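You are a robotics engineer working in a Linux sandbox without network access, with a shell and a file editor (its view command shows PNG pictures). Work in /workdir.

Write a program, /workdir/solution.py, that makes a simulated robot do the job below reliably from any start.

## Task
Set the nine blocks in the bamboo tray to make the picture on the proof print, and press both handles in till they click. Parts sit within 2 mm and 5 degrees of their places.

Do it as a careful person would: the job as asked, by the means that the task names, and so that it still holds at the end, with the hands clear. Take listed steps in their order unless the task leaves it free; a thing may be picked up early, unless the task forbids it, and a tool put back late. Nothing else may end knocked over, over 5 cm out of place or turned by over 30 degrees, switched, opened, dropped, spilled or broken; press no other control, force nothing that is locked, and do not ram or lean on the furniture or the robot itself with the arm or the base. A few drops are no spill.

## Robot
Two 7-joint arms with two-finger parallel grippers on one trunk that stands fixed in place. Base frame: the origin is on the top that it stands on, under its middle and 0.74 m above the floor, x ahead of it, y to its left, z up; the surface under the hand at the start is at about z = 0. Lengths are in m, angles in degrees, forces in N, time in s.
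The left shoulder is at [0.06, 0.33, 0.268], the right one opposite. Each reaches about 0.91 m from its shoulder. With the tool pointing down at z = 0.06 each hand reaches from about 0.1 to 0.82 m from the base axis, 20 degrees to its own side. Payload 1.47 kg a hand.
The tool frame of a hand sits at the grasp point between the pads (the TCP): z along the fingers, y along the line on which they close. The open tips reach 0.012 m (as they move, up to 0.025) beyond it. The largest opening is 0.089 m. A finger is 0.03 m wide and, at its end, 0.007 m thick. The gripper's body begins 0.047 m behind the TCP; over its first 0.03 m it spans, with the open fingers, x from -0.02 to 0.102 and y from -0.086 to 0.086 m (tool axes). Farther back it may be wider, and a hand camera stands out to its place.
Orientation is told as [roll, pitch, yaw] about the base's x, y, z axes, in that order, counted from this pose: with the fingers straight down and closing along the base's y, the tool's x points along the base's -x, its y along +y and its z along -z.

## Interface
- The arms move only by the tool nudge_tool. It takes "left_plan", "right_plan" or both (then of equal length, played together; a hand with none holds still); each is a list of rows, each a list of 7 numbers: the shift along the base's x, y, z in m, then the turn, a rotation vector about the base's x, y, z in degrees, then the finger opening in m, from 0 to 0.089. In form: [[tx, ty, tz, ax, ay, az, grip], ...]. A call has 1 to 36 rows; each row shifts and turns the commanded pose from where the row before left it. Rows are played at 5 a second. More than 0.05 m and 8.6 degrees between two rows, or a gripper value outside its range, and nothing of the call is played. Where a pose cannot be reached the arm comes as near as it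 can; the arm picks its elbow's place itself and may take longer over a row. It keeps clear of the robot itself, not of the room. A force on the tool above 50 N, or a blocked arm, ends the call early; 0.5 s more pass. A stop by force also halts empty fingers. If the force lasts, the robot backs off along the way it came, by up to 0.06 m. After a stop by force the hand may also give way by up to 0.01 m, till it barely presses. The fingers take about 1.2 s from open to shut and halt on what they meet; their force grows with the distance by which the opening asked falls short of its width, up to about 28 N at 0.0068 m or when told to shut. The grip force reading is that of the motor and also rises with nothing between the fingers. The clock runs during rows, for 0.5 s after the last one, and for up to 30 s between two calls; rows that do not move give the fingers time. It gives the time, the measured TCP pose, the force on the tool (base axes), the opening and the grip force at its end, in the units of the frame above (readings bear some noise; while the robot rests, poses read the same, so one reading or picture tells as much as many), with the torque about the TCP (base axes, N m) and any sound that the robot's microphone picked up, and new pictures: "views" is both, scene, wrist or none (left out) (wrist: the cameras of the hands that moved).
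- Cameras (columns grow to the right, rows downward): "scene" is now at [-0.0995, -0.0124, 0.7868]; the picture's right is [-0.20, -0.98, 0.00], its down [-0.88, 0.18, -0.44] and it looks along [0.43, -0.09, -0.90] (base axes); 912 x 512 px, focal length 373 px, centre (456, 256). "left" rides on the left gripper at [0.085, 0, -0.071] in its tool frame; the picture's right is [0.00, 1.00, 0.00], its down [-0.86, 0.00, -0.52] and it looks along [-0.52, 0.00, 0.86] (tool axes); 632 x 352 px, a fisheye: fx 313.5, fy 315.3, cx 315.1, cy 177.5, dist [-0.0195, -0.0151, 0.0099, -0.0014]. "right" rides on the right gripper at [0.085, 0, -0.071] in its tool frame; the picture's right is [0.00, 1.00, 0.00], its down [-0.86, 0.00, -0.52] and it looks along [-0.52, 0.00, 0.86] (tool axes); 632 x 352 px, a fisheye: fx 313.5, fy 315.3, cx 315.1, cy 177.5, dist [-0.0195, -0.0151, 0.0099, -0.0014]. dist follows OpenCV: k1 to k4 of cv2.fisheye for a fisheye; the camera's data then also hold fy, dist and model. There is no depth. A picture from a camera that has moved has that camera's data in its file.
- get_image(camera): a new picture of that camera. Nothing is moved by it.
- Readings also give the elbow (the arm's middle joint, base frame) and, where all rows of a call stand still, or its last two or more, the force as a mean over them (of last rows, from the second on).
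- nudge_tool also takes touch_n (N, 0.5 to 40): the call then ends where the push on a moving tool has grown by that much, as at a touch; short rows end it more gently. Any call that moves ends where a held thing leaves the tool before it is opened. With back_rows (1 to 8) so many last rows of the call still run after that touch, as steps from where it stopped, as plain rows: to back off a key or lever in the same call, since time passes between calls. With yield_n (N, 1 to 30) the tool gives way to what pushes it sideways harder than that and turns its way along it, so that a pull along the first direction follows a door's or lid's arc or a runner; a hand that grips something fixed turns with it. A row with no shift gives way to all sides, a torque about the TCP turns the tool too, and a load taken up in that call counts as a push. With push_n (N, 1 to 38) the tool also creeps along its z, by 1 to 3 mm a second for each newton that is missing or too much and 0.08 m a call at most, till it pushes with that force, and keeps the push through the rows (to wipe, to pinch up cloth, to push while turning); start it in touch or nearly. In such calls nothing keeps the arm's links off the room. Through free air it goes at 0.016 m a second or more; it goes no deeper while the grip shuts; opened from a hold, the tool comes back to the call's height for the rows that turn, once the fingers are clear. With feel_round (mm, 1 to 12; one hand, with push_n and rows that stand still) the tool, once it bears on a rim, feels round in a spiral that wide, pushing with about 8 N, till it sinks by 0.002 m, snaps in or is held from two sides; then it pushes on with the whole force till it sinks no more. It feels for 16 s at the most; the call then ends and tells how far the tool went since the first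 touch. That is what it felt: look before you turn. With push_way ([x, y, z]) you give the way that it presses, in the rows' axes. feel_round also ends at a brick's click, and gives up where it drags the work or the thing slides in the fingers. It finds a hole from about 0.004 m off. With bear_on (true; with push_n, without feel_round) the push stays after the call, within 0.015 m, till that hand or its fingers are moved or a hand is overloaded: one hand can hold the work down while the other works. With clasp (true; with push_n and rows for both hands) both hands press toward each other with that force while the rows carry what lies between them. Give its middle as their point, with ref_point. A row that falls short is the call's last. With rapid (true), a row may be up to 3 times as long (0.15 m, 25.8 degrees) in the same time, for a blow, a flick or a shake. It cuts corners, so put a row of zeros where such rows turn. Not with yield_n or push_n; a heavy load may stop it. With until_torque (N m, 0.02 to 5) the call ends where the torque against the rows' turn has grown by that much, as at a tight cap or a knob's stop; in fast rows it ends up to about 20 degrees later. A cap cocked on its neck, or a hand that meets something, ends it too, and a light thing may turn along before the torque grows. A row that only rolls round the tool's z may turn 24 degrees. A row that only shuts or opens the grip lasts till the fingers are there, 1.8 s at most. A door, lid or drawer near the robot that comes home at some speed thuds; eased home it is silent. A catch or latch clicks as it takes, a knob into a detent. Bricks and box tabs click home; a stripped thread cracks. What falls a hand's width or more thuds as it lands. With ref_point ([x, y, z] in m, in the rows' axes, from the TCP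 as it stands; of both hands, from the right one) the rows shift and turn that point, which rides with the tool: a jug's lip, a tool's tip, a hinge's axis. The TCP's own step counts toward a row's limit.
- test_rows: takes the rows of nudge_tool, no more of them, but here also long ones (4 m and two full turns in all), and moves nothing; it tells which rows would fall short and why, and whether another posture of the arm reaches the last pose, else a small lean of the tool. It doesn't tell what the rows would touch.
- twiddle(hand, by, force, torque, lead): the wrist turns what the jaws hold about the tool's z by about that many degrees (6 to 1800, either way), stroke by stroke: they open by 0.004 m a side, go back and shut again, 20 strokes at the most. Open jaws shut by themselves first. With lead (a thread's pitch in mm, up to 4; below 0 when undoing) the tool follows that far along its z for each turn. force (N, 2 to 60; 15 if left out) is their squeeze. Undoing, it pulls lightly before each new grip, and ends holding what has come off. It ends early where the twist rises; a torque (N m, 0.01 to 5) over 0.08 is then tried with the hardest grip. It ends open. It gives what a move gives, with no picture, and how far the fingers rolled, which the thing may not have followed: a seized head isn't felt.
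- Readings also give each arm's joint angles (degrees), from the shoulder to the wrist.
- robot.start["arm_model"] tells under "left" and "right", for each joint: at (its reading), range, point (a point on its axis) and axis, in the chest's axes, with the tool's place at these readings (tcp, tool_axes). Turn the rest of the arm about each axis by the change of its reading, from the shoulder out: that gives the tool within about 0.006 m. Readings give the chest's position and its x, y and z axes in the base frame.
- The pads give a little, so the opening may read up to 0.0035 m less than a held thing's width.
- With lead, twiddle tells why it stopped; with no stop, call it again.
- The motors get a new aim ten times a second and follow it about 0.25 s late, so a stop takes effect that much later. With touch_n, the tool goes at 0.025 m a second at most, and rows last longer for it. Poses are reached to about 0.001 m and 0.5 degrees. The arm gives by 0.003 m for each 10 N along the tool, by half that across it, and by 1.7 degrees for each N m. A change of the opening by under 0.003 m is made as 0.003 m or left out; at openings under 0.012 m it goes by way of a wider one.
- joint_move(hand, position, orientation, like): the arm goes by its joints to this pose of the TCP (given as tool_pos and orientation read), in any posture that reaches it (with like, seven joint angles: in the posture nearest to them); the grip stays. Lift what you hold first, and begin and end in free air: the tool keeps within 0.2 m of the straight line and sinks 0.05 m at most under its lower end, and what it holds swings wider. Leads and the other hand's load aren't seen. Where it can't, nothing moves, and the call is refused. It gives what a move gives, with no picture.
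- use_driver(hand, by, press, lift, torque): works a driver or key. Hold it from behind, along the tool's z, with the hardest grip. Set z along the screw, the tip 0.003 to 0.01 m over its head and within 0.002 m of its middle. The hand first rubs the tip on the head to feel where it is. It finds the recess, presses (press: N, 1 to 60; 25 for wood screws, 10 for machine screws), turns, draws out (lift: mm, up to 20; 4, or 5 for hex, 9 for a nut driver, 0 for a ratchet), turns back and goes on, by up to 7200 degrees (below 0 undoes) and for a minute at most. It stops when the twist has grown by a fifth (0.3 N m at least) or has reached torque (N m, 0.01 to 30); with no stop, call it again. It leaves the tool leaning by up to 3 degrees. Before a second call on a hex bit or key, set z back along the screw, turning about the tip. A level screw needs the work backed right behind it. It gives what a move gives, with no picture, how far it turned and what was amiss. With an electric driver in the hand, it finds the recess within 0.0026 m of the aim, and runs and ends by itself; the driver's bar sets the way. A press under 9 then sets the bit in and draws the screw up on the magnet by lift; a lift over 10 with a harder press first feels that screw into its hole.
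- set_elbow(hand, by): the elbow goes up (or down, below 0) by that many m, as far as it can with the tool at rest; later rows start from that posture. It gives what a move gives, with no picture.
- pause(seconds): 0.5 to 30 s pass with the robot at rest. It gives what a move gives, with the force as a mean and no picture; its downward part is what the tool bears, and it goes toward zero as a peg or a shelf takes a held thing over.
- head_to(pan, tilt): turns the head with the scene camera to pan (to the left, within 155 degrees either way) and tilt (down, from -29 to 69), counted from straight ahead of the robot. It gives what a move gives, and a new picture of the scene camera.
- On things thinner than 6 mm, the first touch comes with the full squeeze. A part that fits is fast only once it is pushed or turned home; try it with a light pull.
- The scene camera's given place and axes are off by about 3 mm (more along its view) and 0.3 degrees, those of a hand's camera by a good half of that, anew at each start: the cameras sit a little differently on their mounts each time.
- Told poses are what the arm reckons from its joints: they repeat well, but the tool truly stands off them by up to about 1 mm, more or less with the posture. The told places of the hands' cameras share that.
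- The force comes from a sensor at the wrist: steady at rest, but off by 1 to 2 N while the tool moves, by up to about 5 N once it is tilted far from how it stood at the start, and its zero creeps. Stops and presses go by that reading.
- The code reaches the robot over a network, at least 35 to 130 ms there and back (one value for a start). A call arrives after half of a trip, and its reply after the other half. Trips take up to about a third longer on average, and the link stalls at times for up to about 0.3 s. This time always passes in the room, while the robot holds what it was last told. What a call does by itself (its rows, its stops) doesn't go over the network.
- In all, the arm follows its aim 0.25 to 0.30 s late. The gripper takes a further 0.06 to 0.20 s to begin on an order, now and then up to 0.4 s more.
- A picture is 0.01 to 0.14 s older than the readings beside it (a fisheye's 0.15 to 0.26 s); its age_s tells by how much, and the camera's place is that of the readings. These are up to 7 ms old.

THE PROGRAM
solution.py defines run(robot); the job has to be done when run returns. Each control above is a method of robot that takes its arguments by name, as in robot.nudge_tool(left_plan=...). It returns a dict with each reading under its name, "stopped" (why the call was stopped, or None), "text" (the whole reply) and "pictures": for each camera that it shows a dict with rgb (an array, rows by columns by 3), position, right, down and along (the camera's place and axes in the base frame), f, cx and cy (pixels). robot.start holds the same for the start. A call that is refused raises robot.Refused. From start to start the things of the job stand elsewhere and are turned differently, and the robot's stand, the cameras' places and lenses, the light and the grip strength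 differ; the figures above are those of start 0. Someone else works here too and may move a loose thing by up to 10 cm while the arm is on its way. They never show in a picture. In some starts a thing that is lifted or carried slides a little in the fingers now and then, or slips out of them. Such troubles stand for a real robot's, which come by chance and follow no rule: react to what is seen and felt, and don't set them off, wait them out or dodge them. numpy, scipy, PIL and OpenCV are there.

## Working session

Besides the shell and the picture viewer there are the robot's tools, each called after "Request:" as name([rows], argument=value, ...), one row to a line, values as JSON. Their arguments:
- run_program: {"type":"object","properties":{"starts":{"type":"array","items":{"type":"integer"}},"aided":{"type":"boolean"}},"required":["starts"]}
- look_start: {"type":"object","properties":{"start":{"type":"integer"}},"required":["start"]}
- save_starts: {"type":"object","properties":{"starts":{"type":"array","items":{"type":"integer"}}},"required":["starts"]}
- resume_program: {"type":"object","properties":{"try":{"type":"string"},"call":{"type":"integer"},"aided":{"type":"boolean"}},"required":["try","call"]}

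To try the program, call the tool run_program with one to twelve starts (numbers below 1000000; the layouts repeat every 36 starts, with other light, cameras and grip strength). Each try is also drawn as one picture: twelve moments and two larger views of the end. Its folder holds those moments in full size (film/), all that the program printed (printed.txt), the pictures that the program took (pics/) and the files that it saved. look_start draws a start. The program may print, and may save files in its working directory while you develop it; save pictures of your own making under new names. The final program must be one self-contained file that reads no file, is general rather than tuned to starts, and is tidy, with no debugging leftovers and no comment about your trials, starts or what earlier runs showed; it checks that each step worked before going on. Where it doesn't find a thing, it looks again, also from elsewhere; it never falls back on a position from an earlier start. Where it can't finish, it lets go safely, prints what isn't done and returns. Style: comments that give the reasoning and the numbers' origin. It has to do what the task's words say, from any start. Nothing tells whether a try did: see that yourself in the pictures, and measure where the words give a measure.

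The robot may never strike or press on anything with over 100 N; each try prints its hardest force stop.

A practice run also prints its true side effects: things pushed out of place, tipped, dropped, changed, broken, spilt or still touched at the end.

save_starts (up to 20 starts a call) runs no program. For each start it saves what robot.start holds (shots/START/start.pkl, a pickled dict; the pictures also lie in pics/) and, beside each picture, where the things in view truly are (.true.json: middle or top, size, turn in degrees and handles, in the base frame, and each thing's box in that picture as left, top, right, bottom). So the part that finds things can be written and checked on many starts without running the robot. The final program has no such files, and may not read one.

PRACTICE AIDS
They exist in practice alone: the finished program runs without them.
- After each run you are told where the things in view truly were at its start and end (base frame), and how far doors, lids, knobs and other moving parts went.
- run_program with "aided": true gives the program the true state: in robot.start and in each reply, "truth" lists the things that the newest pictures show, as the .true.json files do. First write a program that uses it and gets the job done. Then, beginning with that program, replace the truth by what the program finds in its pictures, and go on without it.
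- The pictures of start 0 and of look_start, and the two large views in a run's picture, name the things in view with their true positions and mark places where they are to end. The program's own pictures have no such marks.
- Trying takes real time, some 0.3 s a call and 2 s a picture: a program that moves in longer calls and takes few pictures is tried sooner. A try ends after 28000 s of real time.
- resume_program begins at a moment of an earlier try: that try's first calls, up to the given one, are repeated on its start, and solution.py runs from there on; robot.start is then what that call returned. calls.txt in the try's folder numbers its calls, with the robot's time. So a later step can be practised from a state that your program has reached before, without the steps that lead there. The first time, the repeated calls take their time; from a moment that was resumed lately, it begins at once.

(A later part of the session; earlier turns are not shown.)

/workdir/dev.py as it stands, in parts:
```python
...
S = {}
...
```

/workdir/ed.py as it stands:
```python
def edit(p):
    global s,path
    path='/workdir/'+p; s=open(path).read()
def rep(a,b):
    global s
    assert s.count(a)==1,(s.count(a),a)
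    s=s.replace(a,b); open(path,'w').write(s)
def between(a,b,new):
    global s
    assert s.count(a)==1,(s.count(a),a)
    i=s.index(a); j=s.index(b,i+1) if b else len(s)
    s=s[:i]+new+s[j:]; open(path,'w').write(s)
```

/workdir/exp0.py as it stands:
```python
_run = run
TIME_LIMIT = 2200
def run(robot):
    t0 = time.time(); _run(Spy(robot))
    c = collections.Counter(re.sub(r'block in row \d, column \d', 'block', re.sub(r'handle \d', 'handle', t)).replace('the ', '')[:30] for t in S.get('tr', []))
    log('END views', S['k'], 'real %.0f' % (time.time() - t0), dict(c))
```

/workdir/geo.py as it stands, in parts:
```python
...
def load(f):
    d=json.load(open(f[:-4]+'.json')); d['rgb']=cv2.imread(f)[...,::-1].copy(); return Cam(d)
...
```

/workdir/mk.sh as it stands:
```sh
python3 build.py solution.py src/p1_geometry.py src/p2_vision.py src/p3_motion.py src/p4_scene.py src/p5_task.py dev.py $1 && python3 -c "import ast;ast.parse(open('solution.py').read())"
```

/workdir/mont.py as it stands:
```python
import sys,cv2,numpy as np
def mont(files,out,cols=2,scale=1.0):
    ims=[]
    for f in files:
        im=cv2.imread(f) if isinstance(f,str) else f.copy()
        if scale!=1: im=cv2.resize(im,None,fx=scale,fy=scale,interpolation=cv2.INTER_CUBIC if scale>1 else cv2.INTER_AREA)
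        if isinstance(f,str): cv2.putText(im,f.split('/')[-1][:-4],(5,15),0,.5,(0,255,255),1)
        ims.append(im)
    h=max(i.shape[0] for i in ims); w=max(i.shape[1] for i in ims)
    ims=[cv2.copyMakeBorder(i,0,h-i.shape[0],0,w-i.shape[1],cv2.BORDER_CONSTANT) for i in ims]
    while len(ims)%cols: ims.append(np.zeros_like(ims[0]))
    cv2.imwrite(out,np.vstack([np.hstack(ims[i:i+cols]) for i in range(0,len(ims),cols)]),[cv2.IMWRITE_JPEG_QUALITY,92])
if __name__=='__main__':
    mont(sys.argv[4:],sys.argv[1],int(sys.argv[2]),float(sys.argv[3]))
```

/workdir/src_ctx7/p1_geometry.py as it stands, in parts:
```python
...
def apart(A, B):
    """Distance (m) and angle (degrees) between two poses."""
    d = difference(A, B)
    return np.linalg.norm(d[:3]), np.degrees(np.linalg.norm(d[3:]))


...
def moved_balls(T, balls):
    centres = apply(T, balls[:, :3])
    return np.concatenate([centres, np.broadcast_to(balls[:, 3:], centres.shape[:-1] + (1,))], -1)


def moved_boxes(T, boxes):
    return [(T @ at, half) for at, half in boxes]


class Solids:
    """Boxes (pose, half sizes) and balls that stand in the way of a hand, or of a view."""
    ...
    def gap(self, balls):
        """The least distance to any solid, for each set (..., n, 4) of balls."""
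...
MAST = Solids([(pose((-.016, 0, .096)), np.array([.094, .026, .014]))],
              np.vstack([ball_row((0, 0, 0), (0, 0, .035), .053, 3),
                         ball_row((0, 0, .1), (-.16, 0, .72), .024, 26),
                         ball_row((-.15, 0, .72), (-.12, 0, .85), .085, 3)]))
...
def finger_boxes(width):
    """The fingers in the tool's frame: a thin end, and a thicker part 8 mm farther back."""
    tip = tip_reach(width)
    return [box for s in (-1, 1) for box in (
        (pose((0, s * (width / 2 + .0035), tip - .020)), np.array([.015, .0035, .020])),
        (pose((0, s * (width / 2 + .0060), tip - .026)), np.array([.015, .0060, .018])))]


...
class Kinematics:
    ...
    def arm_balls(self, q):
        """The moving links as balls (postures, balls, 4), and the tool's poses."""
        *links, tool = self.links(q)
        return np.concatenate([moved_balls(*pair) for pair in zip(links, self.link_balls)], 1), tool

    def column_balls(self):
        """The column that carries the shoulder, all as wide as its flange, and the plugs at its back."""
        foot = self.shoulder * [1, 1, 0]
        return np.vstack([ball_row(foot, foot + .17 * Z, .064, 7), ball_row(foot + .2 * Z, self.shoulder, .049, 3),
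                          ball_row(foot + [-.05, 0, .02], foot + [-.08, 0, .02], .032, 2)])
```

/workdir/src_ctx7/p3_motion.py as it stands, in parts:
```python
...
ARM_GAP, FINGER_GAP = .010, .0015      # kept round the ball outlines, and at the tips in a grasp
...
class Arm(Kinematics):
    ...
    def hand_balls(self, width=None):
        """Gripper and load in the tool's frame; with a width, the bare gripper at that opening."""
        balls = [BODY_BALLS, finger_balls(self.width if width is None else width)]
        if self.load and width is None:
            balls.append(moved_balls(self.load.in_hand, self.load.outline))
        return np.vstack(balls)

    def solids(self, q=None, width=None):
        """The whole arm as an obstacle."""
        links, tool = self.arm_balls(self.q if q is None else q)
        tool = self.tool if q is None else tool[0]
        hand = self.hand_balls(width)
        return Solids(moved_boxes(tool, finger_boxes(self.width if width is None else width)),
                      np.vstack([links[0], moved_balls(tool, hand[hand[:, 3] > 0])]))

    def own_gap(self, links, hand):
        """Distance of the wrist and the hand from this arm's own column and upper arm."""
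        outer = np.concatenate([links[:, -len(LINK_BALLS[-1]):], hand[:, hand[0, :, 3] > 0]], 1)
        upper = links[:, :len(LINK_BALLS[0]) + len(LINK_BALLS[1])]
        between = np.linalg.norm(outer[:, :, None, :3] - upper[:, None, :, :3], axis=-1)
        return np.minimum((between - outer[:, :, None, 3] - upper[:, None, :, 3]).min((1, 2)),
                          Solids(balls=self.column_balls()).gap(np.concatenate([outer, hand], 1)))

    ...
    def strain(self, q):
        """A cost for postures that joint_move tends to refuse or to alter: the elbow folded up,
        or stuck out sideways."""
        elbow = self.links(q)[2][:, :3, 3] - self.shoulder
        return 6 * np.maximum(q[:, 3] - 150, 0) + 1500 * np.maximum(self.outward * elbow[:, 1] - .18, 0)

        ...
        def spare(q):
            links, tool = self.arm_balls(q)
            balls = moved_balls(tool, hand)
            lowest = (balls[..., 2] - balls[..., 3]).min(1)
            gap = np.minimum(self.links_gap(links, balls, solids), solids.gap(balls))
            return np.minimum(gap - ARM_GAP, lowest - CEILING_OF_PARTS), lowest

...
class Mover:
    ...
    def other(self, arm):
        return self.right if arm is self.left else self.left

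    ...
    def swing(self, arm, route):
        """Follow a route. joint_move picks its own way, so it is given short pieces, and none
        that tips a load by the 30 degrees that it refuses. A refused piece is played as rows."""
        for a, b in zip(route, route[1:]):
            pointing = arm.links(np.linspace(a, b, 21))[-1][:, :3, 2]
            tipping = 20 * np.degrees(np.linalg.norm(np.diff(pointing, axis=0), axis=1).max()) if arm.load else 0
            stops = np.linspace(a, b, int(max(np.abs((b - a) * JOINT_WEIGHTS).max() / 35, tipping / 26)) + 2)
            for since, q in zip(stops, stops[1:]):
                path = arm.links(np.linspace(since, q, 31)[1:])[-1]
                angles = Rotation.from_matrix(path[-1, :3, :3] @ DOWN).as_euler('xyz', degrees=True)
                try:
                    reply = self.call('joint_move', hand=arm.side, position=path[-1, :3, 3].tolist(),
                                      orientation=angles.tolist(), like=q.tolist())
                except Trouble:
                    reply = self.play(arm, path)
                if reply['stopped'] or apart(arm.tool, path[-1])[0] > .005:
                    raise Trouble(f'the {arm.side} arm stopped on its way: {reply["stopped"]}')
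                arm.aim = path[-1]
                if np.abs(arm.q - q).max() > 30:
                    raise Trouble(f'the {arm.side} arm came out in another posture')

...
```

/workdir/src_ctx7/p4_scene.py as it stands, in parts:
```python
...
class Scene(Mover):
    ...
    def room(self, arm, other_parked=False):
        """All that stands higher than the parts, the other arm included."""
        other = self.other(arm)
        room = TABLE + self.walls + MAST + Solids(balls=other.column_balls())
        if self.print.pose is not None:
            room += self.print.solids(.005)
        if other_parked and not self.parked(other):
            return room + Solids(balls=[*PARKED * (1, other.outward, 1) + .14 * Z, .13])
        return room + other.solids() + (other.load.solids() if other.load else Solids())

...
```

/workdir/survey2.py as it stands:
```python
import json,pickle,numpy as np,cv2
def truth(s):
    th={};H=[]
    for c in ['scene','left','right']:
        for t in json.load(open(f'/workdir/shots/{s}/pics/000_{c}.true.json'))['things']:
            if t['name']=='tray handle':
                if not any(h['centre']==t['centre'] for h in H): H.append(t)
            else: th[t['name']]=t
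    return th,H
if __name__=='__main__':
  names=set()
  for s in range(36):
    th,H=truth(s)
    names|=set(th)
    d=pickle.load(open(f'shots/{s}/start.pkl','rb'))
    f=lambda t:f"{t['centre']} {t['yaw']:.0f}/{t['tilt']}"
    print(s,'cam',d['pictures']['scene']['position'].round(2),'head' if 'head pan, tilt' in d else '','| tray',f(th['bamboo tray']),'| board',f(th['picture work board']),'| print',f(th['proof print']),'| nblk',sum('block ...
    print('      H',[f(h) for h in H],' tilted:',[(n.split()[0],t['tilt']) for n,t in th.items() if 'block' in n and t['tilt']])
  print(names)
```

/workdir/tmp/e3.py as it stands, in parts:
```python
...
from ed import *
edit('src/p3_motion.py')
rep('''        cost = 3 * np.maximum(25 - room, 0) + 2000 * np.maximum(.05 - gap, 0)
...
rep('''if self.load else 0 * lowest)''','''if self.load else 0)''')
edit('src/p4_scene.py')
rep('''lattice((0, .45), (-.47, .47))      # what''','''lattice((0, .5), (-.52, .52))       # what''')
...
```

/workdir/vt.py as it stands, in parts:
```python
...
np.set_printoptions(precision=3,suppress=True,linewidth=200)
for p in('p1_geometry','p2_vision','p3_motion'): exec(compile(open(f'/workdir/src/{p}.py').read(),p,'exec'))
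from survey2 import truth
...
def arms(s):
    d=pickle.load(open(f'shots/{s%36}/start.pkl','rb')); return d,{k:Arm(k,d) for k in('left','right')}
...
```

```bash
cd /workdir && export OMP_NUM_THREADS=1 && grep -h -E "would meet|out of reach" runs/02[01]_start*/log.txt runs/019*/log.txt | cut -c1-250 | head -20; cat > tmp/t32.py <<'E'
import sys; sys.path.insert(0,'/workdir')
from vt import *
import re
# For all joint_moves: least gap to the other arm at the target, and whether it was refused
rows=[]
for f in sorted(glob.glob('runs/02[01]_start*/jm.pkl')):
    s=int(f.split('start')[1].split('/')[0]); d,A=arms(s)
    for hand,q0,like,got,stop,dt in pickle.load(open(f,'rb')):
        a=A[hand]; o=A['left' if hand=='right' else 'right']
        links,tool=a.arm_balls(np.array(like,float)); a.width=o.width=.04
        h=moved_balls(tool,a.hand_balls()); S=o.solids(); C=Solids(balls=o.column_balls())
        g=[S.gap(links)[0],S.gap(h)[0],C.gap(links)[0],C.gap(h)[0],MAST.gap(links)[0],MAST.gap(h)[0],a.own_gap(links,h)[0]]
        rows.append((f.split('/')[1],hand,g,got is None and 'no way' in stop, got is not None and np.abs(np.subtract(got,like)).max()>20, like))
        if got is not None: a.q=np.array(got); a.tool=a.links(a.q)[-1][0]
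G=np.array([r[2] for r in rows]); ref=np.array([r[3] for r in rows]); dev=np.array([r[4] for r in rows])
print(len(rows),ref.sum(),dev.sum())
for k,n in enumerate('links-other hand-other links-col hand-col links-mast hand-mast own'.split()):
    print(n,[ '%d/%d/%d'%((m:=(G[:,k]>=lo)&(G[:,k]<hi)).sum(),ref[m].sum(),dev[m].sum()) for lo,hi in((-1,.01),(.01,.02),(.02,.03),(.03,.04),(.04,.06),(.06,.1),(.1,2))])
for r in rows:
    if r[3]: print(r[0],r[1],np.round(r[2],3),np.round(r[5]))
E
python3 tmp/t32.py
```

```text
 650.1   CALL 426 nudge_tool ["right hand out of reach, approached as far as the arm can: row 1 (row 1: the arm would meet the robot's body; short by 0.014 m and 0.0 degrees)"] None [0.2695, 0.3599, 0.4] [0.2556, -0.2594, 0.1096]
1184.4   CALL 728 nudge_tool ["right hand out of reach, approached as far as the arm can: row 1 (row 1: the arm would meet the robot's body; short by 0.014 m and 0.0 degrees)"] None [0.27, 0.3601, 0.4001] [0.2551, -0.2605, 0.1103]
 291.0   CALL 198 nudge_tool ['right hand out of reach, approached as far as the arm can: row 3 (row 3: the arm would meet the other arm; short by 0.004 m and 1.0 degrees)'] None [0.2702, 0.3599, 0.4] [0.0553, 0.1514, 0.0789]
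 759.5   CALL 511 nudge_tool ['left hand out of reach, approached as far as the arm can: row 28 (row 28: the arm would meet the other arm; short by 0.004 m and 1.0 degrees)'] None [0.1559, -0.1387, 0.1204] [0.27, -0.3601, 0.3998]
 795.7   CALL 532 nudge_tool ['left hand out of reach, approached as far as the arm can: row 19 (row 19: the arm would meet the other arm; short by 0.001 m and 3.0 degrees)'] None [0.1561, -0.1216, 0.1145] [0.27, -0.3601, 0.3996]
 816.8   CALL 538 nudge_tool ['left hand out of reach, approached as far as the arm can: row 17 (row 17: the arm would meet the other arm; short by 0.0 m and 3.0 degrees)'] None [0.1658, -0.1158, 0.1106] [0.27, -0.3601, 0.3996]
 269.7   CALL 187 nudge_tool ['right hand out of reach, approached as far as the arm can: row 2 (row 2: the arm would meet the other arm; short by 0.007 m and 1.0 degrees)'] None [0.27, 0.3602, 0.3999] [0.1007, 0.1216, 0.093]
 412.1   CALL 287 nudge_tool ['right hand out of reach, approached as far as the arm can: row 29 (row 29: the arm would meet the other arm; short by 0.005 m and 3.0 degrees)'] None [0.2707, 0.3599, 0.3999] [0.0967, 0.0986, 0.1074]
 413.1   CALL 288 nudge_tool ['right hand out of reach, approached as far as the arm can: row 1 (row 1: the arm would meet the other arm; short by 0.009 m and 6.0 degrees)'] None [0.2707, 0.3599, 0.3999] [0.0969, 0.0984, 0.1075]
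 429.9   CALL 280 nudge_tool ['left hand out of reach, approached as far as the arm can: row 5 (row 5: joint 4 at its end (1 is at the shoulder); short by 0.011 m and 2.0 degrees)'] None [0.0931, 0.11, 0.0712] [0.2699, -0.3599, 0.4004]
 432.4   CALL 283 nudge_tool ['left hand out of reach, approached as far as the arm can: row 1 (row 1: joint 4 at its end (1 is at the shoulder); short by 0.019 m and 4.0 degrees)'] None [0.0934, 0.1101, 0.0712] [0.2699, -0.3599, 0.4005]
3210 35 29
links-other ['0/0/0', '14/7/0', '12/3/0', '14/2/0', '41/1/0', '123/0/0', '3006/22/29']
hand-other ['0/0/0', '7/0/0', '19/1/0', '76/9/0', '40/6/0', '90/4/1', '2978/15/28']
links-col ['0/0/0', '0/0/0', '0/0/0', '1/0/0', '2/1/0', '15/1/0', '3192/33/29']
hand-col ['0/0/0', '2/0/0', '2/0/0', '2/0/0', '12/0/0', '26/3/0', '3166/32/29']
links-mast ['0/0/0', '4/2/0', '10/0/0', '15/1/0', '120/2/1', '416/7/5', '2645/23/23']
hand-mast ['0/0/0', '0/0/0', '5/0/0', '7/0/0', '21/1/0', '153/14/1', '3024/20/28']
own ['0/0/0', '7/2/0', '13/0/0', '29/2/0', '91/5/1', '269/11/1', '2801/15/27']
020_start1 left [0.035 0.028 0.183 0.143 0.011 0.1   0.242] [-34. -52.  90. 120.  52.  81. -42.]
020_start11 left [0.305 0.301 0.345 0.323 0.141 0.073 0.01 ] [  -4.  -42.   57.  161. -139.  -55.  114.]
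020_start11 right [0.442 0.577 0.508 0.629 0.213 0.358 0.035] [ 46. -44. -59. 159. 147. -53. -70.]
020_start19 right [0.327 0.504 0.373 0.497 0.049 0.23  0.035] [-39. -82.  59. 170.  51.  95. -46.]
020_start2 right [0.128 0.033 0.436 0.371 0.18  0.154 0.045] [ 29. -37.  35. 175. 130.  17. -50.]
020_start34 left [0.154 0.142 0.183 0.143 0.011 0.1   0.242] [-34. -52.  89. 120.  53.  81. -42.]
020_start4 right [0.369 0.527 0.425 0.542 0.074 0.286 0.05 ] [-35. -64.  53. 171.  50.  68.  10.]
020_start4 right [0.125 0.031 0.407 0.35  0.112 0.157 0.048] [ -7. -50.  70. 169. 125.  40. -30.]
020_start4 left [0.162 0.031 0.319 0.226 0.103 0.092 0.075] [   7.  -72.   72.  163.  107.   48. -150.]
020_start5 right [0.356 0.366 0.524 0.449 0.282 0.219 0.047] [-93. 104. 116. 169. -67. 108. -14.]
020_start5 left [0.162 0.031 0.345 0.262 0.102 0.139 0.078] [  3. -62.  68. 163. 107.  45.  18.]
020_start5 right [0.377 0.409 0.524 0.49  0.283 0.242 0.05 ] [-96.  99. 116. 169. -66. 104.  74.]
020_start6 left [0.162 0.031 0.321 0.228 0.103 0.093 0.078] [  10.  -63.   70.  163.  106.   40. -154.]
020_start6 left [0.161 0.03  0.319 0.226 0.103 0.092 0.074] [   7.  -73.   72.  163.  107.   49. -150.]
020_start7 left [0.419 0.568 0.486 0.629 0.178 0.425 0.175] [-11. -48.   2. 127.   1. 102. -10.]
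020_start7 right [0.129 0.035 0.347 0.285 0.078 0.118 0.064] [ -6. -51.  82. 161. 130.  33. -22.]
020_start7 right [0.228 0.264 0.347 0.345 0.09  0.233 0.097] [-14. -46.  75. 158.  43.   1.  12.]
020_start9 left [0.161 0.03  0.321 0.227 0.103 0.093 0.079] [  10.  -63.   70.  163.  106.   40. -154.]
021_start0 left [0.044 0.239 0.285 0.288 0.051 0.273 0.259] [-66. -53.  97. 113.  86.  73.  54.]
021_start0 left [0.032 0.187 0.25  0.272 0.069 0.35  0.259] [-78. -58. 104.  87.  64.  75. -42.]
021_start10 left [0.273 0.32  0.369 0.36  0.065 0.081 0.012] [-24.  31. 135. 160. 149. -47. -30.]
021_start10 right [0.13  0.035 0.363 0.308 0.072 0.138 0.067] [-12. -55.  81. 162. 128.  41. -22.]
021_start14 left [0.028 0.045 0.098 0.074 0.199 0.102 0.259] [ 27.  29.  57. 112. -23.  62. 142.]
021_start14 left [0.024 0.043 0.122 0.085 0.181 0.111 0.245] [ 10.  35.  75. 120. -36.  60.  61.]
021_start14 left [0.013 0.066 0.148 0.119 0.163 0.067 0.217] [  4.  27.  77. 128. -35.  51. 150.]
021_start14 left [0.013 0.066 0.148 0.119 0.163 0.067 0.224] [ -1.  54.  89. 125. -59.  70. 166.]
021_start14 left [0.013 0.066 0.148 0.119 0.163 0.067 0.222] [ -0.  45.  86. 126. -53.  63. 162.]
021_start14 left [0.016 0.059 0.148 0.11  0.167 0.103 0.232] [  2.  80.  99. 123. -76.  91.  78.]
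021_start14 left [0.012 0.055 0.146 0.101 0.161 0.094 0.229] [  1.  70.  95. 124. -70.  83.  55.]
021_start14 left [0.012 0.055 0.146 0.101 0.161 0.094 0.229] [  1.  70.  95. 124. -70.  83.  55.]
021_start17 right [0.473 0.48  0.551 0.532 0.266 0.284 0.073] [ -85.   -8.   66.  150. -132.  -47.   57.]
021_start17 right [0.449 0.368 0.506 0.397 0.264 0.218 0.085] [ -61.   16.   64.  150. -122.  -37.  130.]
021_start3 right [0.563 0.51  0.544 0.487 0.268 0.27  0.078] [ -78.   -7.   64.  150. -133.  -43.   28.]
021_start34 right [0.01  0.049 0.104 0.071 0.072 0.058 0.179] [  40.   53.   74.  103.  126.  -69. -118.]
021_start34 left [0.029 0.066 0.05  0.107 0.036 0.071 0.177] [ -69.  -54.  123.   81. -147.  -70.    5.]
```

```bash
cd /workdir && grep -n "\.solids(" src/p3_motion.py src/p4_scene.py src/p5_task.py | grep -v "print\|thing\|board\|load.solids" ; python3 - <<'E'
from ed import *
edit('src/p3_motion.py')
between('''    def solids(self, q=None, width=None):''','''    def own_gap(''','''    def solids(self, spare=0.):
        """The whole arm as an obstacle, its links made thicker by spare."""
        hand = self.hand_balls()
        return Solids(moved_boxes(self.tool, finger_boxes(self.width)), np.vstack(
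            [self.arm_balls(self.q)[0][0] + (0, 0, 0, spare), moved_balls(self.tool, hand[hand[:, 3] > 0])]))

''')
rep('''1500 * np.maximum(self.outward * elbow[:, 1] - .18, 0)''','''1500 * np.maximum(np.abs(elbow[:, 1]) - .18, 0)''')
rep('''        or stuck out sideways."""''','''        or stuck out to either side."""''')
rep('''                if reply['stopped'] or apart(arm.tool, path[-1])[0] > .005:
''','''                off, turned = apart(arm.tool, path[-1])
                if reply['stopped'] or off > .005 or turned > 3:
''')
edit('src/p4_scene.py')
rep('''        """All that stands higher than the parts, the other arm included."""''','''        """All that stands higher than the parts, the other arm included. The robot keeps some
        35 mm between its arms of its own accord, so a planned way has to as well."""''')
rep('''return room + other.solids() + (other.load''','''return room + other.solids(.035 - ARM_GAP) + (other.load''')
E
cat ed.py; grep -n "def solids" -A6 src/p3_motion.py; sed -n 330,660p src/p2_vision.py
```

```text
src/p4_scene.py:86:                                      + self.other(arm).solids() + Solids(balls=arm.arm_balls(arm.q)[0][0]))
src/p4_scene.py:252:            screens += other.solids() if other.load else Solids()
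def edit(p):
    global s,path
    path='/workdir/'+p; s=open(path).read()
def rep(a,b):
    global s
    assert s.count(a)==1,(s.count(a),a)
    s=s.replace(a,b); open(path,'w').write(s)
def between(a,b,new):
    global s
    assert s.count(a)==1,(s.count(a),a)
    i=s.index(a); j=s.index(b,i+1) if b else len(s)
    s=s[:i]+new+s[j:]; open(path,'w').write(s)
67:    def solids(self, spare=0.):
68-        """The whole arm as an obstacle, its links made thicker by spare."""
69-        hand = self.hand_balls()
70-        return Solids(moved_boxes(self.tool, finger_boxes(self.width)), np.vstack(
71-            [self.arm_balls(self.q)[0][0] + (0, 0, 0, spare), moved_balls(self.tool, hand[hand[:, 3] > 0])]))
72-
73-    def own_gap(self, links, hand):
        self.marks = np.vstack([self.own_marks] + [
            marks(along_edge(part.seat[:3, 3] * (1, 1, 0) + POCKET * outward, np.cross(outward, Z), POCKET, .01),
                  Z, outward, beyond=outward) for part in parts if isinstance(part, Block) for outward in (X, Y, -X, -Y)])

    def showing(self, T, eye):
        clear_of_cargo = self.marks[:, 0] + .0012 * self.marks[:, 4]
        return super().showing(T, eye) & ~Solids(self.cargo).hide(apply(inv(T), eye), clear_of_cargo)

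    def stencil(self, yaw):
        points, facing, across = (self.marks[:, k] @ turn(Z, yaw)[:3, :3].T for k in range(3))
        rim = int(.16 / CELL)
        cells = np.round(points[:, :2] / CELL).astype(int) + rim
        upper = ((facing[:, 2] > .5) | (across[:, 2] > .5)) & ((cells >= 0) & (cells <= 2 * rim)).all(1)
        normal = (facing + across)[upper]
        stencil = np.zeros((2 * rim + 1, 2 * rim + 1, 2))
        stencil[cells[upper, 1], cells[upper, 0]] = np.c_[normal[:, 0] ** 2 - normal[:, 1] ** 2,
                                                          2 * normal[:, 0] * normal[:, 1]]
        return stencil

    def guesses(self, view, top):
        """The best matches of its edges, and for the very best the poses that look much alike."""
        found = [pose(view.at_height(T[:3, 3], self.height), T[:3, :3])
                 for _, T in top.peaks(top.edge_field(), self.stencil, range(0, 360, 4), 3, .03)]
        return found + [found[0] @ change for change in self.lookalikes]

    def check(self, T, view, others, supports, reach):
        """Height and tilt are left a little free: they take up the camera's errors, too. A poor
        fit is tried again from round about, as a pocket's upper edge can pass for its lower one."""
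        fits = []
        for shift in (0 * X, X, Y, -X, -Y):
            rough = self.fit(T @ pose(.004 * shift), [view], others, (.02, .02, .0005, .3, .3, 5), reach)[0]
            fits.append(self.fit(rough, [view], others, (.01, .01, .002, 1.2, 1.2, 3), .003))
            if fits[-1][1] > .75 or fits[0][1] < .25:
                break
        T, support, shown = max(fits, key=lambda fit: fit[1])
        at, half = self.boxes[-1]
        points = apply(T @ at, lattice(*[np.linspace(-.9, .9, 15)] * 2, [1]) * half)
        points = points[view.sees(points, others + Solids(moved_boxes(T, self.cargo)))]
        if len(points) < 10 or shown < .1 or abs(T[2, 3] - self.height) > .008:
            return T, 0., shown
        coloured = np.mean(np.abs(chroma(view.sample(points[None]))[..., 1] - self.blue) < .2)
        return T, support * ramp(coloured, .2, .4), shown


def make_tray():
    walls = [marks(along_edge(middle - POCKET * inward + (up - 1) * POCKET_DEPTH / 2 * Z,
                              np.cross(inward, Z), POCKET, .007), inward, up * Z, BRIGHTER)
             for middle in lattice(*[(-PITCH, 0, PITCH)] * 2, [0])
             for inward in (X, Y, -X, -Y) for up in (-1, 1)]
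    # Of its outline only the top face's counts: the lower edges can't be told from their shadow.
    rim = [marks(along_edge(TRAY * outward, np.cross(outward, Z), TRAY @ np.abs(np.cross(outward, Z)), .007), Z, outward)
           for outward in (X, Y, -X, -Y)]
    return Plate('tray', [(pose(-TRAY[2] * Z), TRAY)], np.vstack([*walls, *rim, hole_marks(HOLE_X)]), TRAY_TOP,
                 [pose(PITCH * way) for way in (X, Y, -X, -Y)], -.40)


def make_board():
    parts = [(-HOLDER[2] * Z, HOLDER), (np.array([-HOLDER_AT, 0, BOARD[2] - HOLDER_TOP]), BOARD)]
    return Plate('board', [(pose(middle), half) for middle, half in parts],
                 np.vstack([hole_marks(HOLDER_HOLE_X), *(box_marks(*part, .007) for part in parts)]), HOLDER_TOP,
                 [turn(Z, angle) for angle in (90, 180, 270)], .06)


class Print(Thing):
    """The proof print: nine tiles, with white lines between them and a white margin."""

    def __init__(self):
        lines = [marks(along_edge(at * across, np.cross(across, Z), 1.5 * TILE, .008), Z, across, BRIGHTER)
                 for across in (X, Y, -X, -Y) for at in (-TILE / 2 - .001, TILE / 2 - .001, 1.5 * TILE)]
        # The box takes in the stand, which reaches 0.17 m behind the card's face.
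        super().__init__('print', [(pose((0, CARD_ABOVE, -.085)), np.array([CARD, CARD, .085]))], np.vstack(lines))

    def guesses(self, view, top):
        """It stands ahead of the robot and faces it: try those places for paint within a margin."""
        paint = blurred(vividness(view.rgb), 2) - .5
        inner = lattice(*[np.linspace(-1.35, 1.35, 6) * TILE] * 2, [0])
        margin = np.vstack([along_edge(1.62 * TILE * across, np.cross(across, Z), 1.5 * TILE, .04)
                            for across in (X, Y, -X, -Y)])
        places = lattice(np.arange(.3, .85, .01), np.arange(-.6, .6, .01), [PRINT_HEIGHT])
        found = []
        for yaw in range(-130, -49, 8):
            R = turn(Z, yaw) @ turn(X, PRINT_SLOPE)
            score = sum(sign * view.sample(places[:, None] + apply(R, points), paint).mean(1)
                        for sign, points in ((1, inner), (-1, margin)))
            found.append((score.max(), shifted(R, places[score.argmax()])))
        return [T for _, T in sorted(found, key=lambda entry: -entry[0])[:3]]

    def check(self, T, view, others, supports, reach):
        T, support, shown = self.fit(T, [view], others, (.02, .02, .002, .5, .5, 8), 2 * reach)
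        return T, support * ramp(shown, .15, .3), shown


def face_points(count, half):
    """A grid on a square, in rows from its top; the outer 5 % are left out, as the print's
    lines cover them."""
    steps = ((np.arange(count) + .5) / count * 2 - 1) * .95 * half
    return np.dstack([*np.meshgrid(steps, -steps), np.zeros((count, count))])


def shifts(most, count):
    return np.array([pose(shift) for shift in lattice(*[np.linspace(-most, most, count)] * 2, [0])])


def signature(faces):
    """Unit vectors that say what faces (..., n, n, 3) look like. Half is their layout of hue,
    which glare leaves alone; half is their pattern, less smooth waves of white light."""
    n = faces.shape[-2]
    waves = unit(np.cos(np.pi * np.outer(range(n // 4), np.arange(n) + .5) / n))
    waves = np.float32(np.kron(waves, waves))
    colours = np.swapaxes(faces.reshape(*faces.shape[:-3], n * n, 3), -1, -2)
    hue = colours - colours.mean(-2, keepdims=True)
    pattern = colours - colours.mean(-1, keepdims=True)
    pattern = pattern - (pattern.mean(-2, keepdims=True) @ waves.T) @ waves
    return np.concatenate([unit(part.reshape(*faces.shape[:-3], -1)) for part in (hue, pattern)], -1) * .5 ** .5


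class Block(Thing):
    """One block, known by its tile of the print."""
    COARSE, FINE = 10, 24
    width, depth = 2 * BLOCK[0], POCKET_DEPTH
    release = .052           # 3 mm a side, and the 7 mm of a finger, fit the 14 mm between blocks

    def __init__(self, row, column, tile):
        tile = np.float32(tile)
        gy, gx = np.gradient(blurred(tile, 1.), axis=(0, 1))
        angle = np.arctan2(2 * (gx * gy).sum(-1), (gx ** 2 - gy ** 2).sum(-1)) / 2
        step = gx * np.cos(angle)[..., None] + gy * np.sin(angle)[..., None]
        strength = np.linalg.norm(step, axis=-1)
        x, y = np.meshgrid(*[np.arange(len(tile))] * 2)
        behind, ahead = (cv2.remap(strength, *np.float32([x + s * np.cos(angle), y + s * np.sin(angle)]),
                                   cv2.INTER_LINEAR) for s in (-1, 1))
        crest = (strength > np.maximum(behind, ahead)) & (strength > .06 * tile.mean())
        crest[:3] = crest[-3:] = crest[:, :3] = crest[:, -3:] = False
        drawing = marks(face_points(len(tile), FACE)[crest] + BLOCK[2] * Z, Z,
                        np.dstack([np.cos(angle), -np.sin(angle), 0 * angle])[crest], unit(step[crest]))
        super().__init__(f'block in row {row + 1}, column {column + 1}', [(pose(), BLOCK)],
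                         np.vstack([box_marks(0 * Z, BLOCK - .0004, .003), drawing[::len(drawing) // 60 + 1]]))
        self.seats = [pose(((column - 1) * PITCH, (1 - row) * PITCH, BLOCK[2] - POCKET_DEPTH))]
        # A block that is turned left by quarter turns shows its tile turned that way.
        self.looks = {n: signature(np.array([np.rot90(cv2.resize(
            blurred(tile, .35 * len(tile) / n), (n, n), interpolation=cv2.INTER_LINEAR), k) for k in range(4)]))
            for n in (self.COARSE, self.FINE)}

    @staticmethod
    def faces(view, poses, n):
        """What the view shows where the faces of blocks at these poses would be."""
        points = apply(poses, face_points(n, FACE).reshape(-1, 3) + BLOCK[2] * Z)
        image = blurred(view.rgb, .3 * 2 * BLOCK[0] / n / view.pixel(poses[0, :3, 3]))
        return signature(view.sample(points, image).reshape(-1, n, n, 3))

    def likeness(self, view, poses):
        """For each pose: how like this block the view is there, turned by 0 to 3 quarters."""
        return self.faces(view, poses, self.FINE) @ self.looks[self.FINE].T

    def shows_at(self, T, view, others):
        """Is it there, to 1.5 mm, and the right way round?"""
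        likeness = self.likeness(view, T @ shifts(.0015, 3)).max(0)
        return likeness.argmax() == 0 and likeness[0] > .75

    def check(self, T, view, others, supports, reach):
        """A tile like the sun looks much the same turned and shifted. So every quarter turn that
        comes near the best is fitted, each from its own best shift."""
        trials = T @ shifts(.0045, 7)
        rough, found = self.likeness(view, trials), []
        for quarter in np.flatnonzero(rough.max(0) >= max(rough.max() - .12, min(rough.max(), .7))):
            T = trials[rough[:, quarter].argmax()] @ turn(Z, 90 * quarter)
            T, support, shown = self.fit(T, [view], others, (.01, .01, .006, 10, 10, 10), reach)
            likeness = self.likeness(view, T[None])[0]
            found.append((T, min(support + .3, ramp(likeness[0], .45, 1)) * (likeness.argmax() == 0), shown))
        T, quality, shown = max(found, key=lambda entry: entry[1])
        return self.settled(T, view, supports, 14 * view.pixel(T[:3, 3])), quality * ramp(shown, .4, .7), shown

    def fit_held(self, T, views, others, tool):
        """It may have slid farther than edges are looked for, so its face is matched first."""
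        in_hand = inv(tool) @ T
        trials = np.array([tool @ varied(in_hand, np.r_[x, 0, z, 0, swing, 0]) for x, z, swing in lattice(
            np.linspace(-.0075, .0075, 11), np.linspace(-.003, .009, 7), (-.2, -.1, 0, .1, .2))])
        fit, matched = super().fit_held, trials[self.likeness(views[0], trials)[:, 0].argmax()]
        return max((fit(start, views, others, tool) for start in (T, matched)), key=lambda found: found[1])


class Back(Thing):
    """Any block that has fallen on its face: a plain square. Its frame has +z on that back."""
    width, release, seats, sure = Block.width, Block.release, [], .77

    def __init__(self):
        super().__init__('block that lies face down', [(pose(), BLOCK)], box_marks(0 * Z, BLOCK - .0004, .003))

    @staticmethod
    def plainness(T, view, half):
        """1 if that square is painted or white, unlike an empty pocket, and has no step of
        colour in it, as every tile has; glare is smooth."""
        face = view.sample(apply(T, face_points(14, half) + BLOCK[2] * Z),
                           blurred(view.rgb, .001 / view.pixel(T[:3, 3])))
        step = max(np.abs(np.diff(face, 2, axis)).max() for axis in (0, 1))
        painted = np.maximum(vividness(face), ramp(chroma(face)[..., 1], -.2, -.1)).mean()
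        return ramp(step / (face.max(-1).mean() + 20), .2, .1) * ramp(painted, .5, .9)

    def guesses(self, view, patches):
        return [T @ turn(Z, yaw) for T in patches if self.plainness(T, view, .012) > .5 for yaw in range(0, 90, 15)]

    def check(self, T, view, others, supports, reach):
        for share in (1.5, 1):
            T, support, shown = self.fit(T, [view], others, (.01, .01, .006, 10, 10, 15), share * reach)
        clear = tilt(T[:3, 2]) < 40 and view.blur(T[:3, 3]) < FAR
        quality = support * self.plainness(T, view, .02) * ramp(shown, .4, .7) * clear
        return self.settled(T, view, supports, 14 * view.pixel(T[:3, 3])), quality, shown


def painted_patches(view, top, block, supports):
    """Level poses of blocks, at the patches that are painted or white."""
    paint = np.maximum(vividness(top.rgb), ramp(top.relative_light(), 1.2, 1.4))
    radius = np.linalg.norm(stencil_points(.044, 0), axis=-1)
    stencil = contrast_stencil(radius < .023, .5 * (radius > .034) * (radius < .044))
    return [block.settled(at @ pose(-BLOCK[2] * Z), view, supports, .03)
            for score, at in top.peaks(paint, lambda yaw: stencil, [0], 14, .035) if score > .15]


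def block_guesses(view, patches, blocks):
    """Poses at which each of the blocks may be: the patches are matched with its tile at all
    turns, level and tipped."""
    tips = [pose()] + [turn(axis, 16) for axis in (X, Y, -X, -Y)]
    trials = np.array([pose(BLOCK[2] * Z) @ shift @ tip @ turn(Z, yaw) @ pose(-BLOCK[2] * Z) for tip in tips
                       for shift in shifts(.009, 7) for yaw in range(0, 90, 10)])
    guesses = {block: [] for block in blocks}
    for at in patches:
        faces = Block.faces(view, at @ trials, Block.COARSE)
        for block in blocks:
            likeness = (faces @ block.looks[Block.COARSE].T).reshape(len(tips), -1)
            for tip, best in enumerate(likeness.argmax(1)):
                T = at @ trials[tip * len(trials) // len(tips) + best // 4] @ turn(Z, 90 * (best % 4))
                guesses[block].append((likeness[tip, best], T))
    return {block: [T for likeness, T in sorted(found, key=lambda entry: -entry[0])[:5] if likeness > .65]
            for block, found in guesses.items()}


class Handle(Thing):
    """A dark brown bar on two posts; its light pegs hardly stand out from wood."""
    rounding, heart, sure = .0015, BAR_AT, .45
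    width, depth, release = 2 * BAR[0], PEG_LENGTH, .028

    def __init__(self, number):
        parts = [(BAR_AT, BAR)] + [(np.array([0, y, POST_Z]), POST) for y in (-HOLE_Y, HOLE_Y)]
        pegs = [(pose((0, y, HANDLE_FOOT + PEG_LENGTH / 2)), np.array([PEG_R, PEG_R, PEG_LENGTH / 2]))
                for y in (-HOLE_Y, HOLE_Y)]
        super().__init__(f'handle {number}', [(pose(middle), half) for middle, half in parts] + pegs,
                         np.vstack([box_marks(middle, half - self.rounding, .003, BRIGHTER) for middle, half in parts]))
        self.seats = [flat(x, 0, POST[2] - POST_Z, yaw) for x in (-HOLE_X, HOLE_X) for yaw in (0, 180)]

    def showing(self, T, eye):
        """Only its outline shows: edges with the face beyond turned away, and no part behind."""
        eye = apply(inv(T), eye)
        ray = unit(self.marks[:, 0] - eye)
        side = self.marks[:, 1] * np.abs((self.marks[:, 2] * ray).sum(1, keepdims=True))
        side = unit(side + self.marks[:, 2] * np.abs((self.marks[:, 1] * ray).sum(1, keepdims=True)))
        past = self.marks[:, 0] + (self.rounding + .0015) * side
        return (((self.marks[:, 1] * ray).sum(1) < 0) & ((self.marks[:, 4] * ray).sum(1) > 0)
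                & ~Solids(self.boxes[:3]).hide(eye, eye + 2 * (past - eye)))

    def guesses(self, view, top):
        """Brown bars, each taken as a handle's at all the ways in which it can lie or stand."""
        def stencil(yaw):
            x, y, _ = np.abs(stencil_points(.070, yaw)).transpose(2, 0, 1)
            return contrast_stencil((x < .007) & (y < .052),
                                    ((np.abs(x - .021) < .005) & (y < .028)) | ((x < .01) & (np.abs(y - .065) < .004)))
        found = []
        for score, at in top.peaks(brownness(blurred(top.rgb, .7)), stencil, range(0, 180, 6), 4, .025):
            for roll in (90, -90, 0, 180) * (score > .25):
                T = pose(R=at[:3, :3]) @ turn(Y, roll) @ pose(-BAR_AT)
                height = BOARD[2] - apply(T, self.outline[:, :3])[:, 2].min()
                found.append(shifted(T, view.at_height(at[:3, 3], height)))
        return found

    def overlap(self, T, view, others):
        """How well the brown in the picture fills this outline and stays within it (0 to 1)."""
        ray = unit(T[:3, 3] - view.eye)
        across = unit(np.cross(ray, T[:3, 1]))
        points = T[:3, 3] + lattice(np.arange(-.04, .04, .002), np.arange(-.07, .07, .002)) @ [
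            across, np.cross(across, ray)]
        points = points[view.sees(points, others)]
        inside, near = (Solids(self.solids(grown, T).boxes[:3]).hide(view.eye, 2 * points - view.eye)
                        for grown in (-.001, .003))
        around = Solids(self.solids(.02, T).boxes[:3]).hide(view.eye, 2 * points - view.eye) & ~near
        if not inside.any():
            return 0.
        brown = ramp(view.handles_alone.sample(points[None])[0, :, 0], 200, 130)
        return brown[inside].sum() / (inside.sum() + brown[around].sum())

    def rested(self, T, view, supports):
        """Its outline tells little of how it is tipped. But it either stands straight, or lies
        as low as what is under it allows."""
        along = unit(T[:3, 1] * [1, 1, 0])
        bar = pose(apply(T, BAR_AT), np.c_[np.cross(along, Z), along, Z])
        roll = 90 * round(np.degrees(np.arctan2(T[:3, 2] @ bar[:3, 0], T[2, 2])) / 90)
        tips = lattice(range(-14, 15, 2), range(-30, 31, 3) if abs(roll) == 90 else [0])
        poses = bar @ stacked(0, Rotation.from_euler('XY', tips + (0, roll), degrees=True).as_matrix()) @ pose(-BAR_AT)
        weight_at = apply(poses, [.6 * BAR_AT])[:, 0, 2] - supports.headroom(apply(poses, self.outline[:, :3]))
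        return self.settled(poses[weight_at.argmin()], view, supports, .03)

    def support_at(self, T, views, others):
        return self.fit(T, views, others, (.0003, .0003, .0003, .3, .3, .3), .0015)[1]

    def shows_at(self, T, view, others):
        return self.support_at(T, [view], others) > self.sure

    def fit_held(self, T, views, others, tool):
        """It may have swung about the finger tips, so its brown is looked for at several angles."""
        fit, brown, tips = super().fit_held, [view.handles_alone for view in views], tool @ pose(.018 * Z)
        starts = [T] + [fit(tips @ turn(Y, swing) @ inv(tips) @ T, brown, others, tool, .008)[0]
                        for swing in (0, 6, -6, 12, -12)]
        return max((fit(start, views, others, tool, .002) for start in starts),
                   key=lambda found: found[1] * self.overlap(found[0], views[0], others))

    def check(self, T, view, others, supports, reach):
        T = self.settled(T, view, supports, .03)
        for share, tipped in ((2, 10), (1, 1)):
            T, _, _ = self.fit(T, [view.handles_alone], others, (.01, .01, .001, tipped, tipped, 15), share * reach)
            T = self.rested(T, view, supports)
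        T, support, shown = self.fit(T, [view], others, (.003, .003, .0005, .5, .5, 5), .0015)
        # Seen from an end, one that stands looks just like one on its back, which is far rarer.
        likely = .8 if tilt(T[:3, 2]) > 150 else 1
        return T, likely * support * self.overlap(T, view, others) * ramp(shown, .4, .7), shown
```

```bash
cd /workdir && sh mk.sh exp0.py
```

```text
(no output)
```

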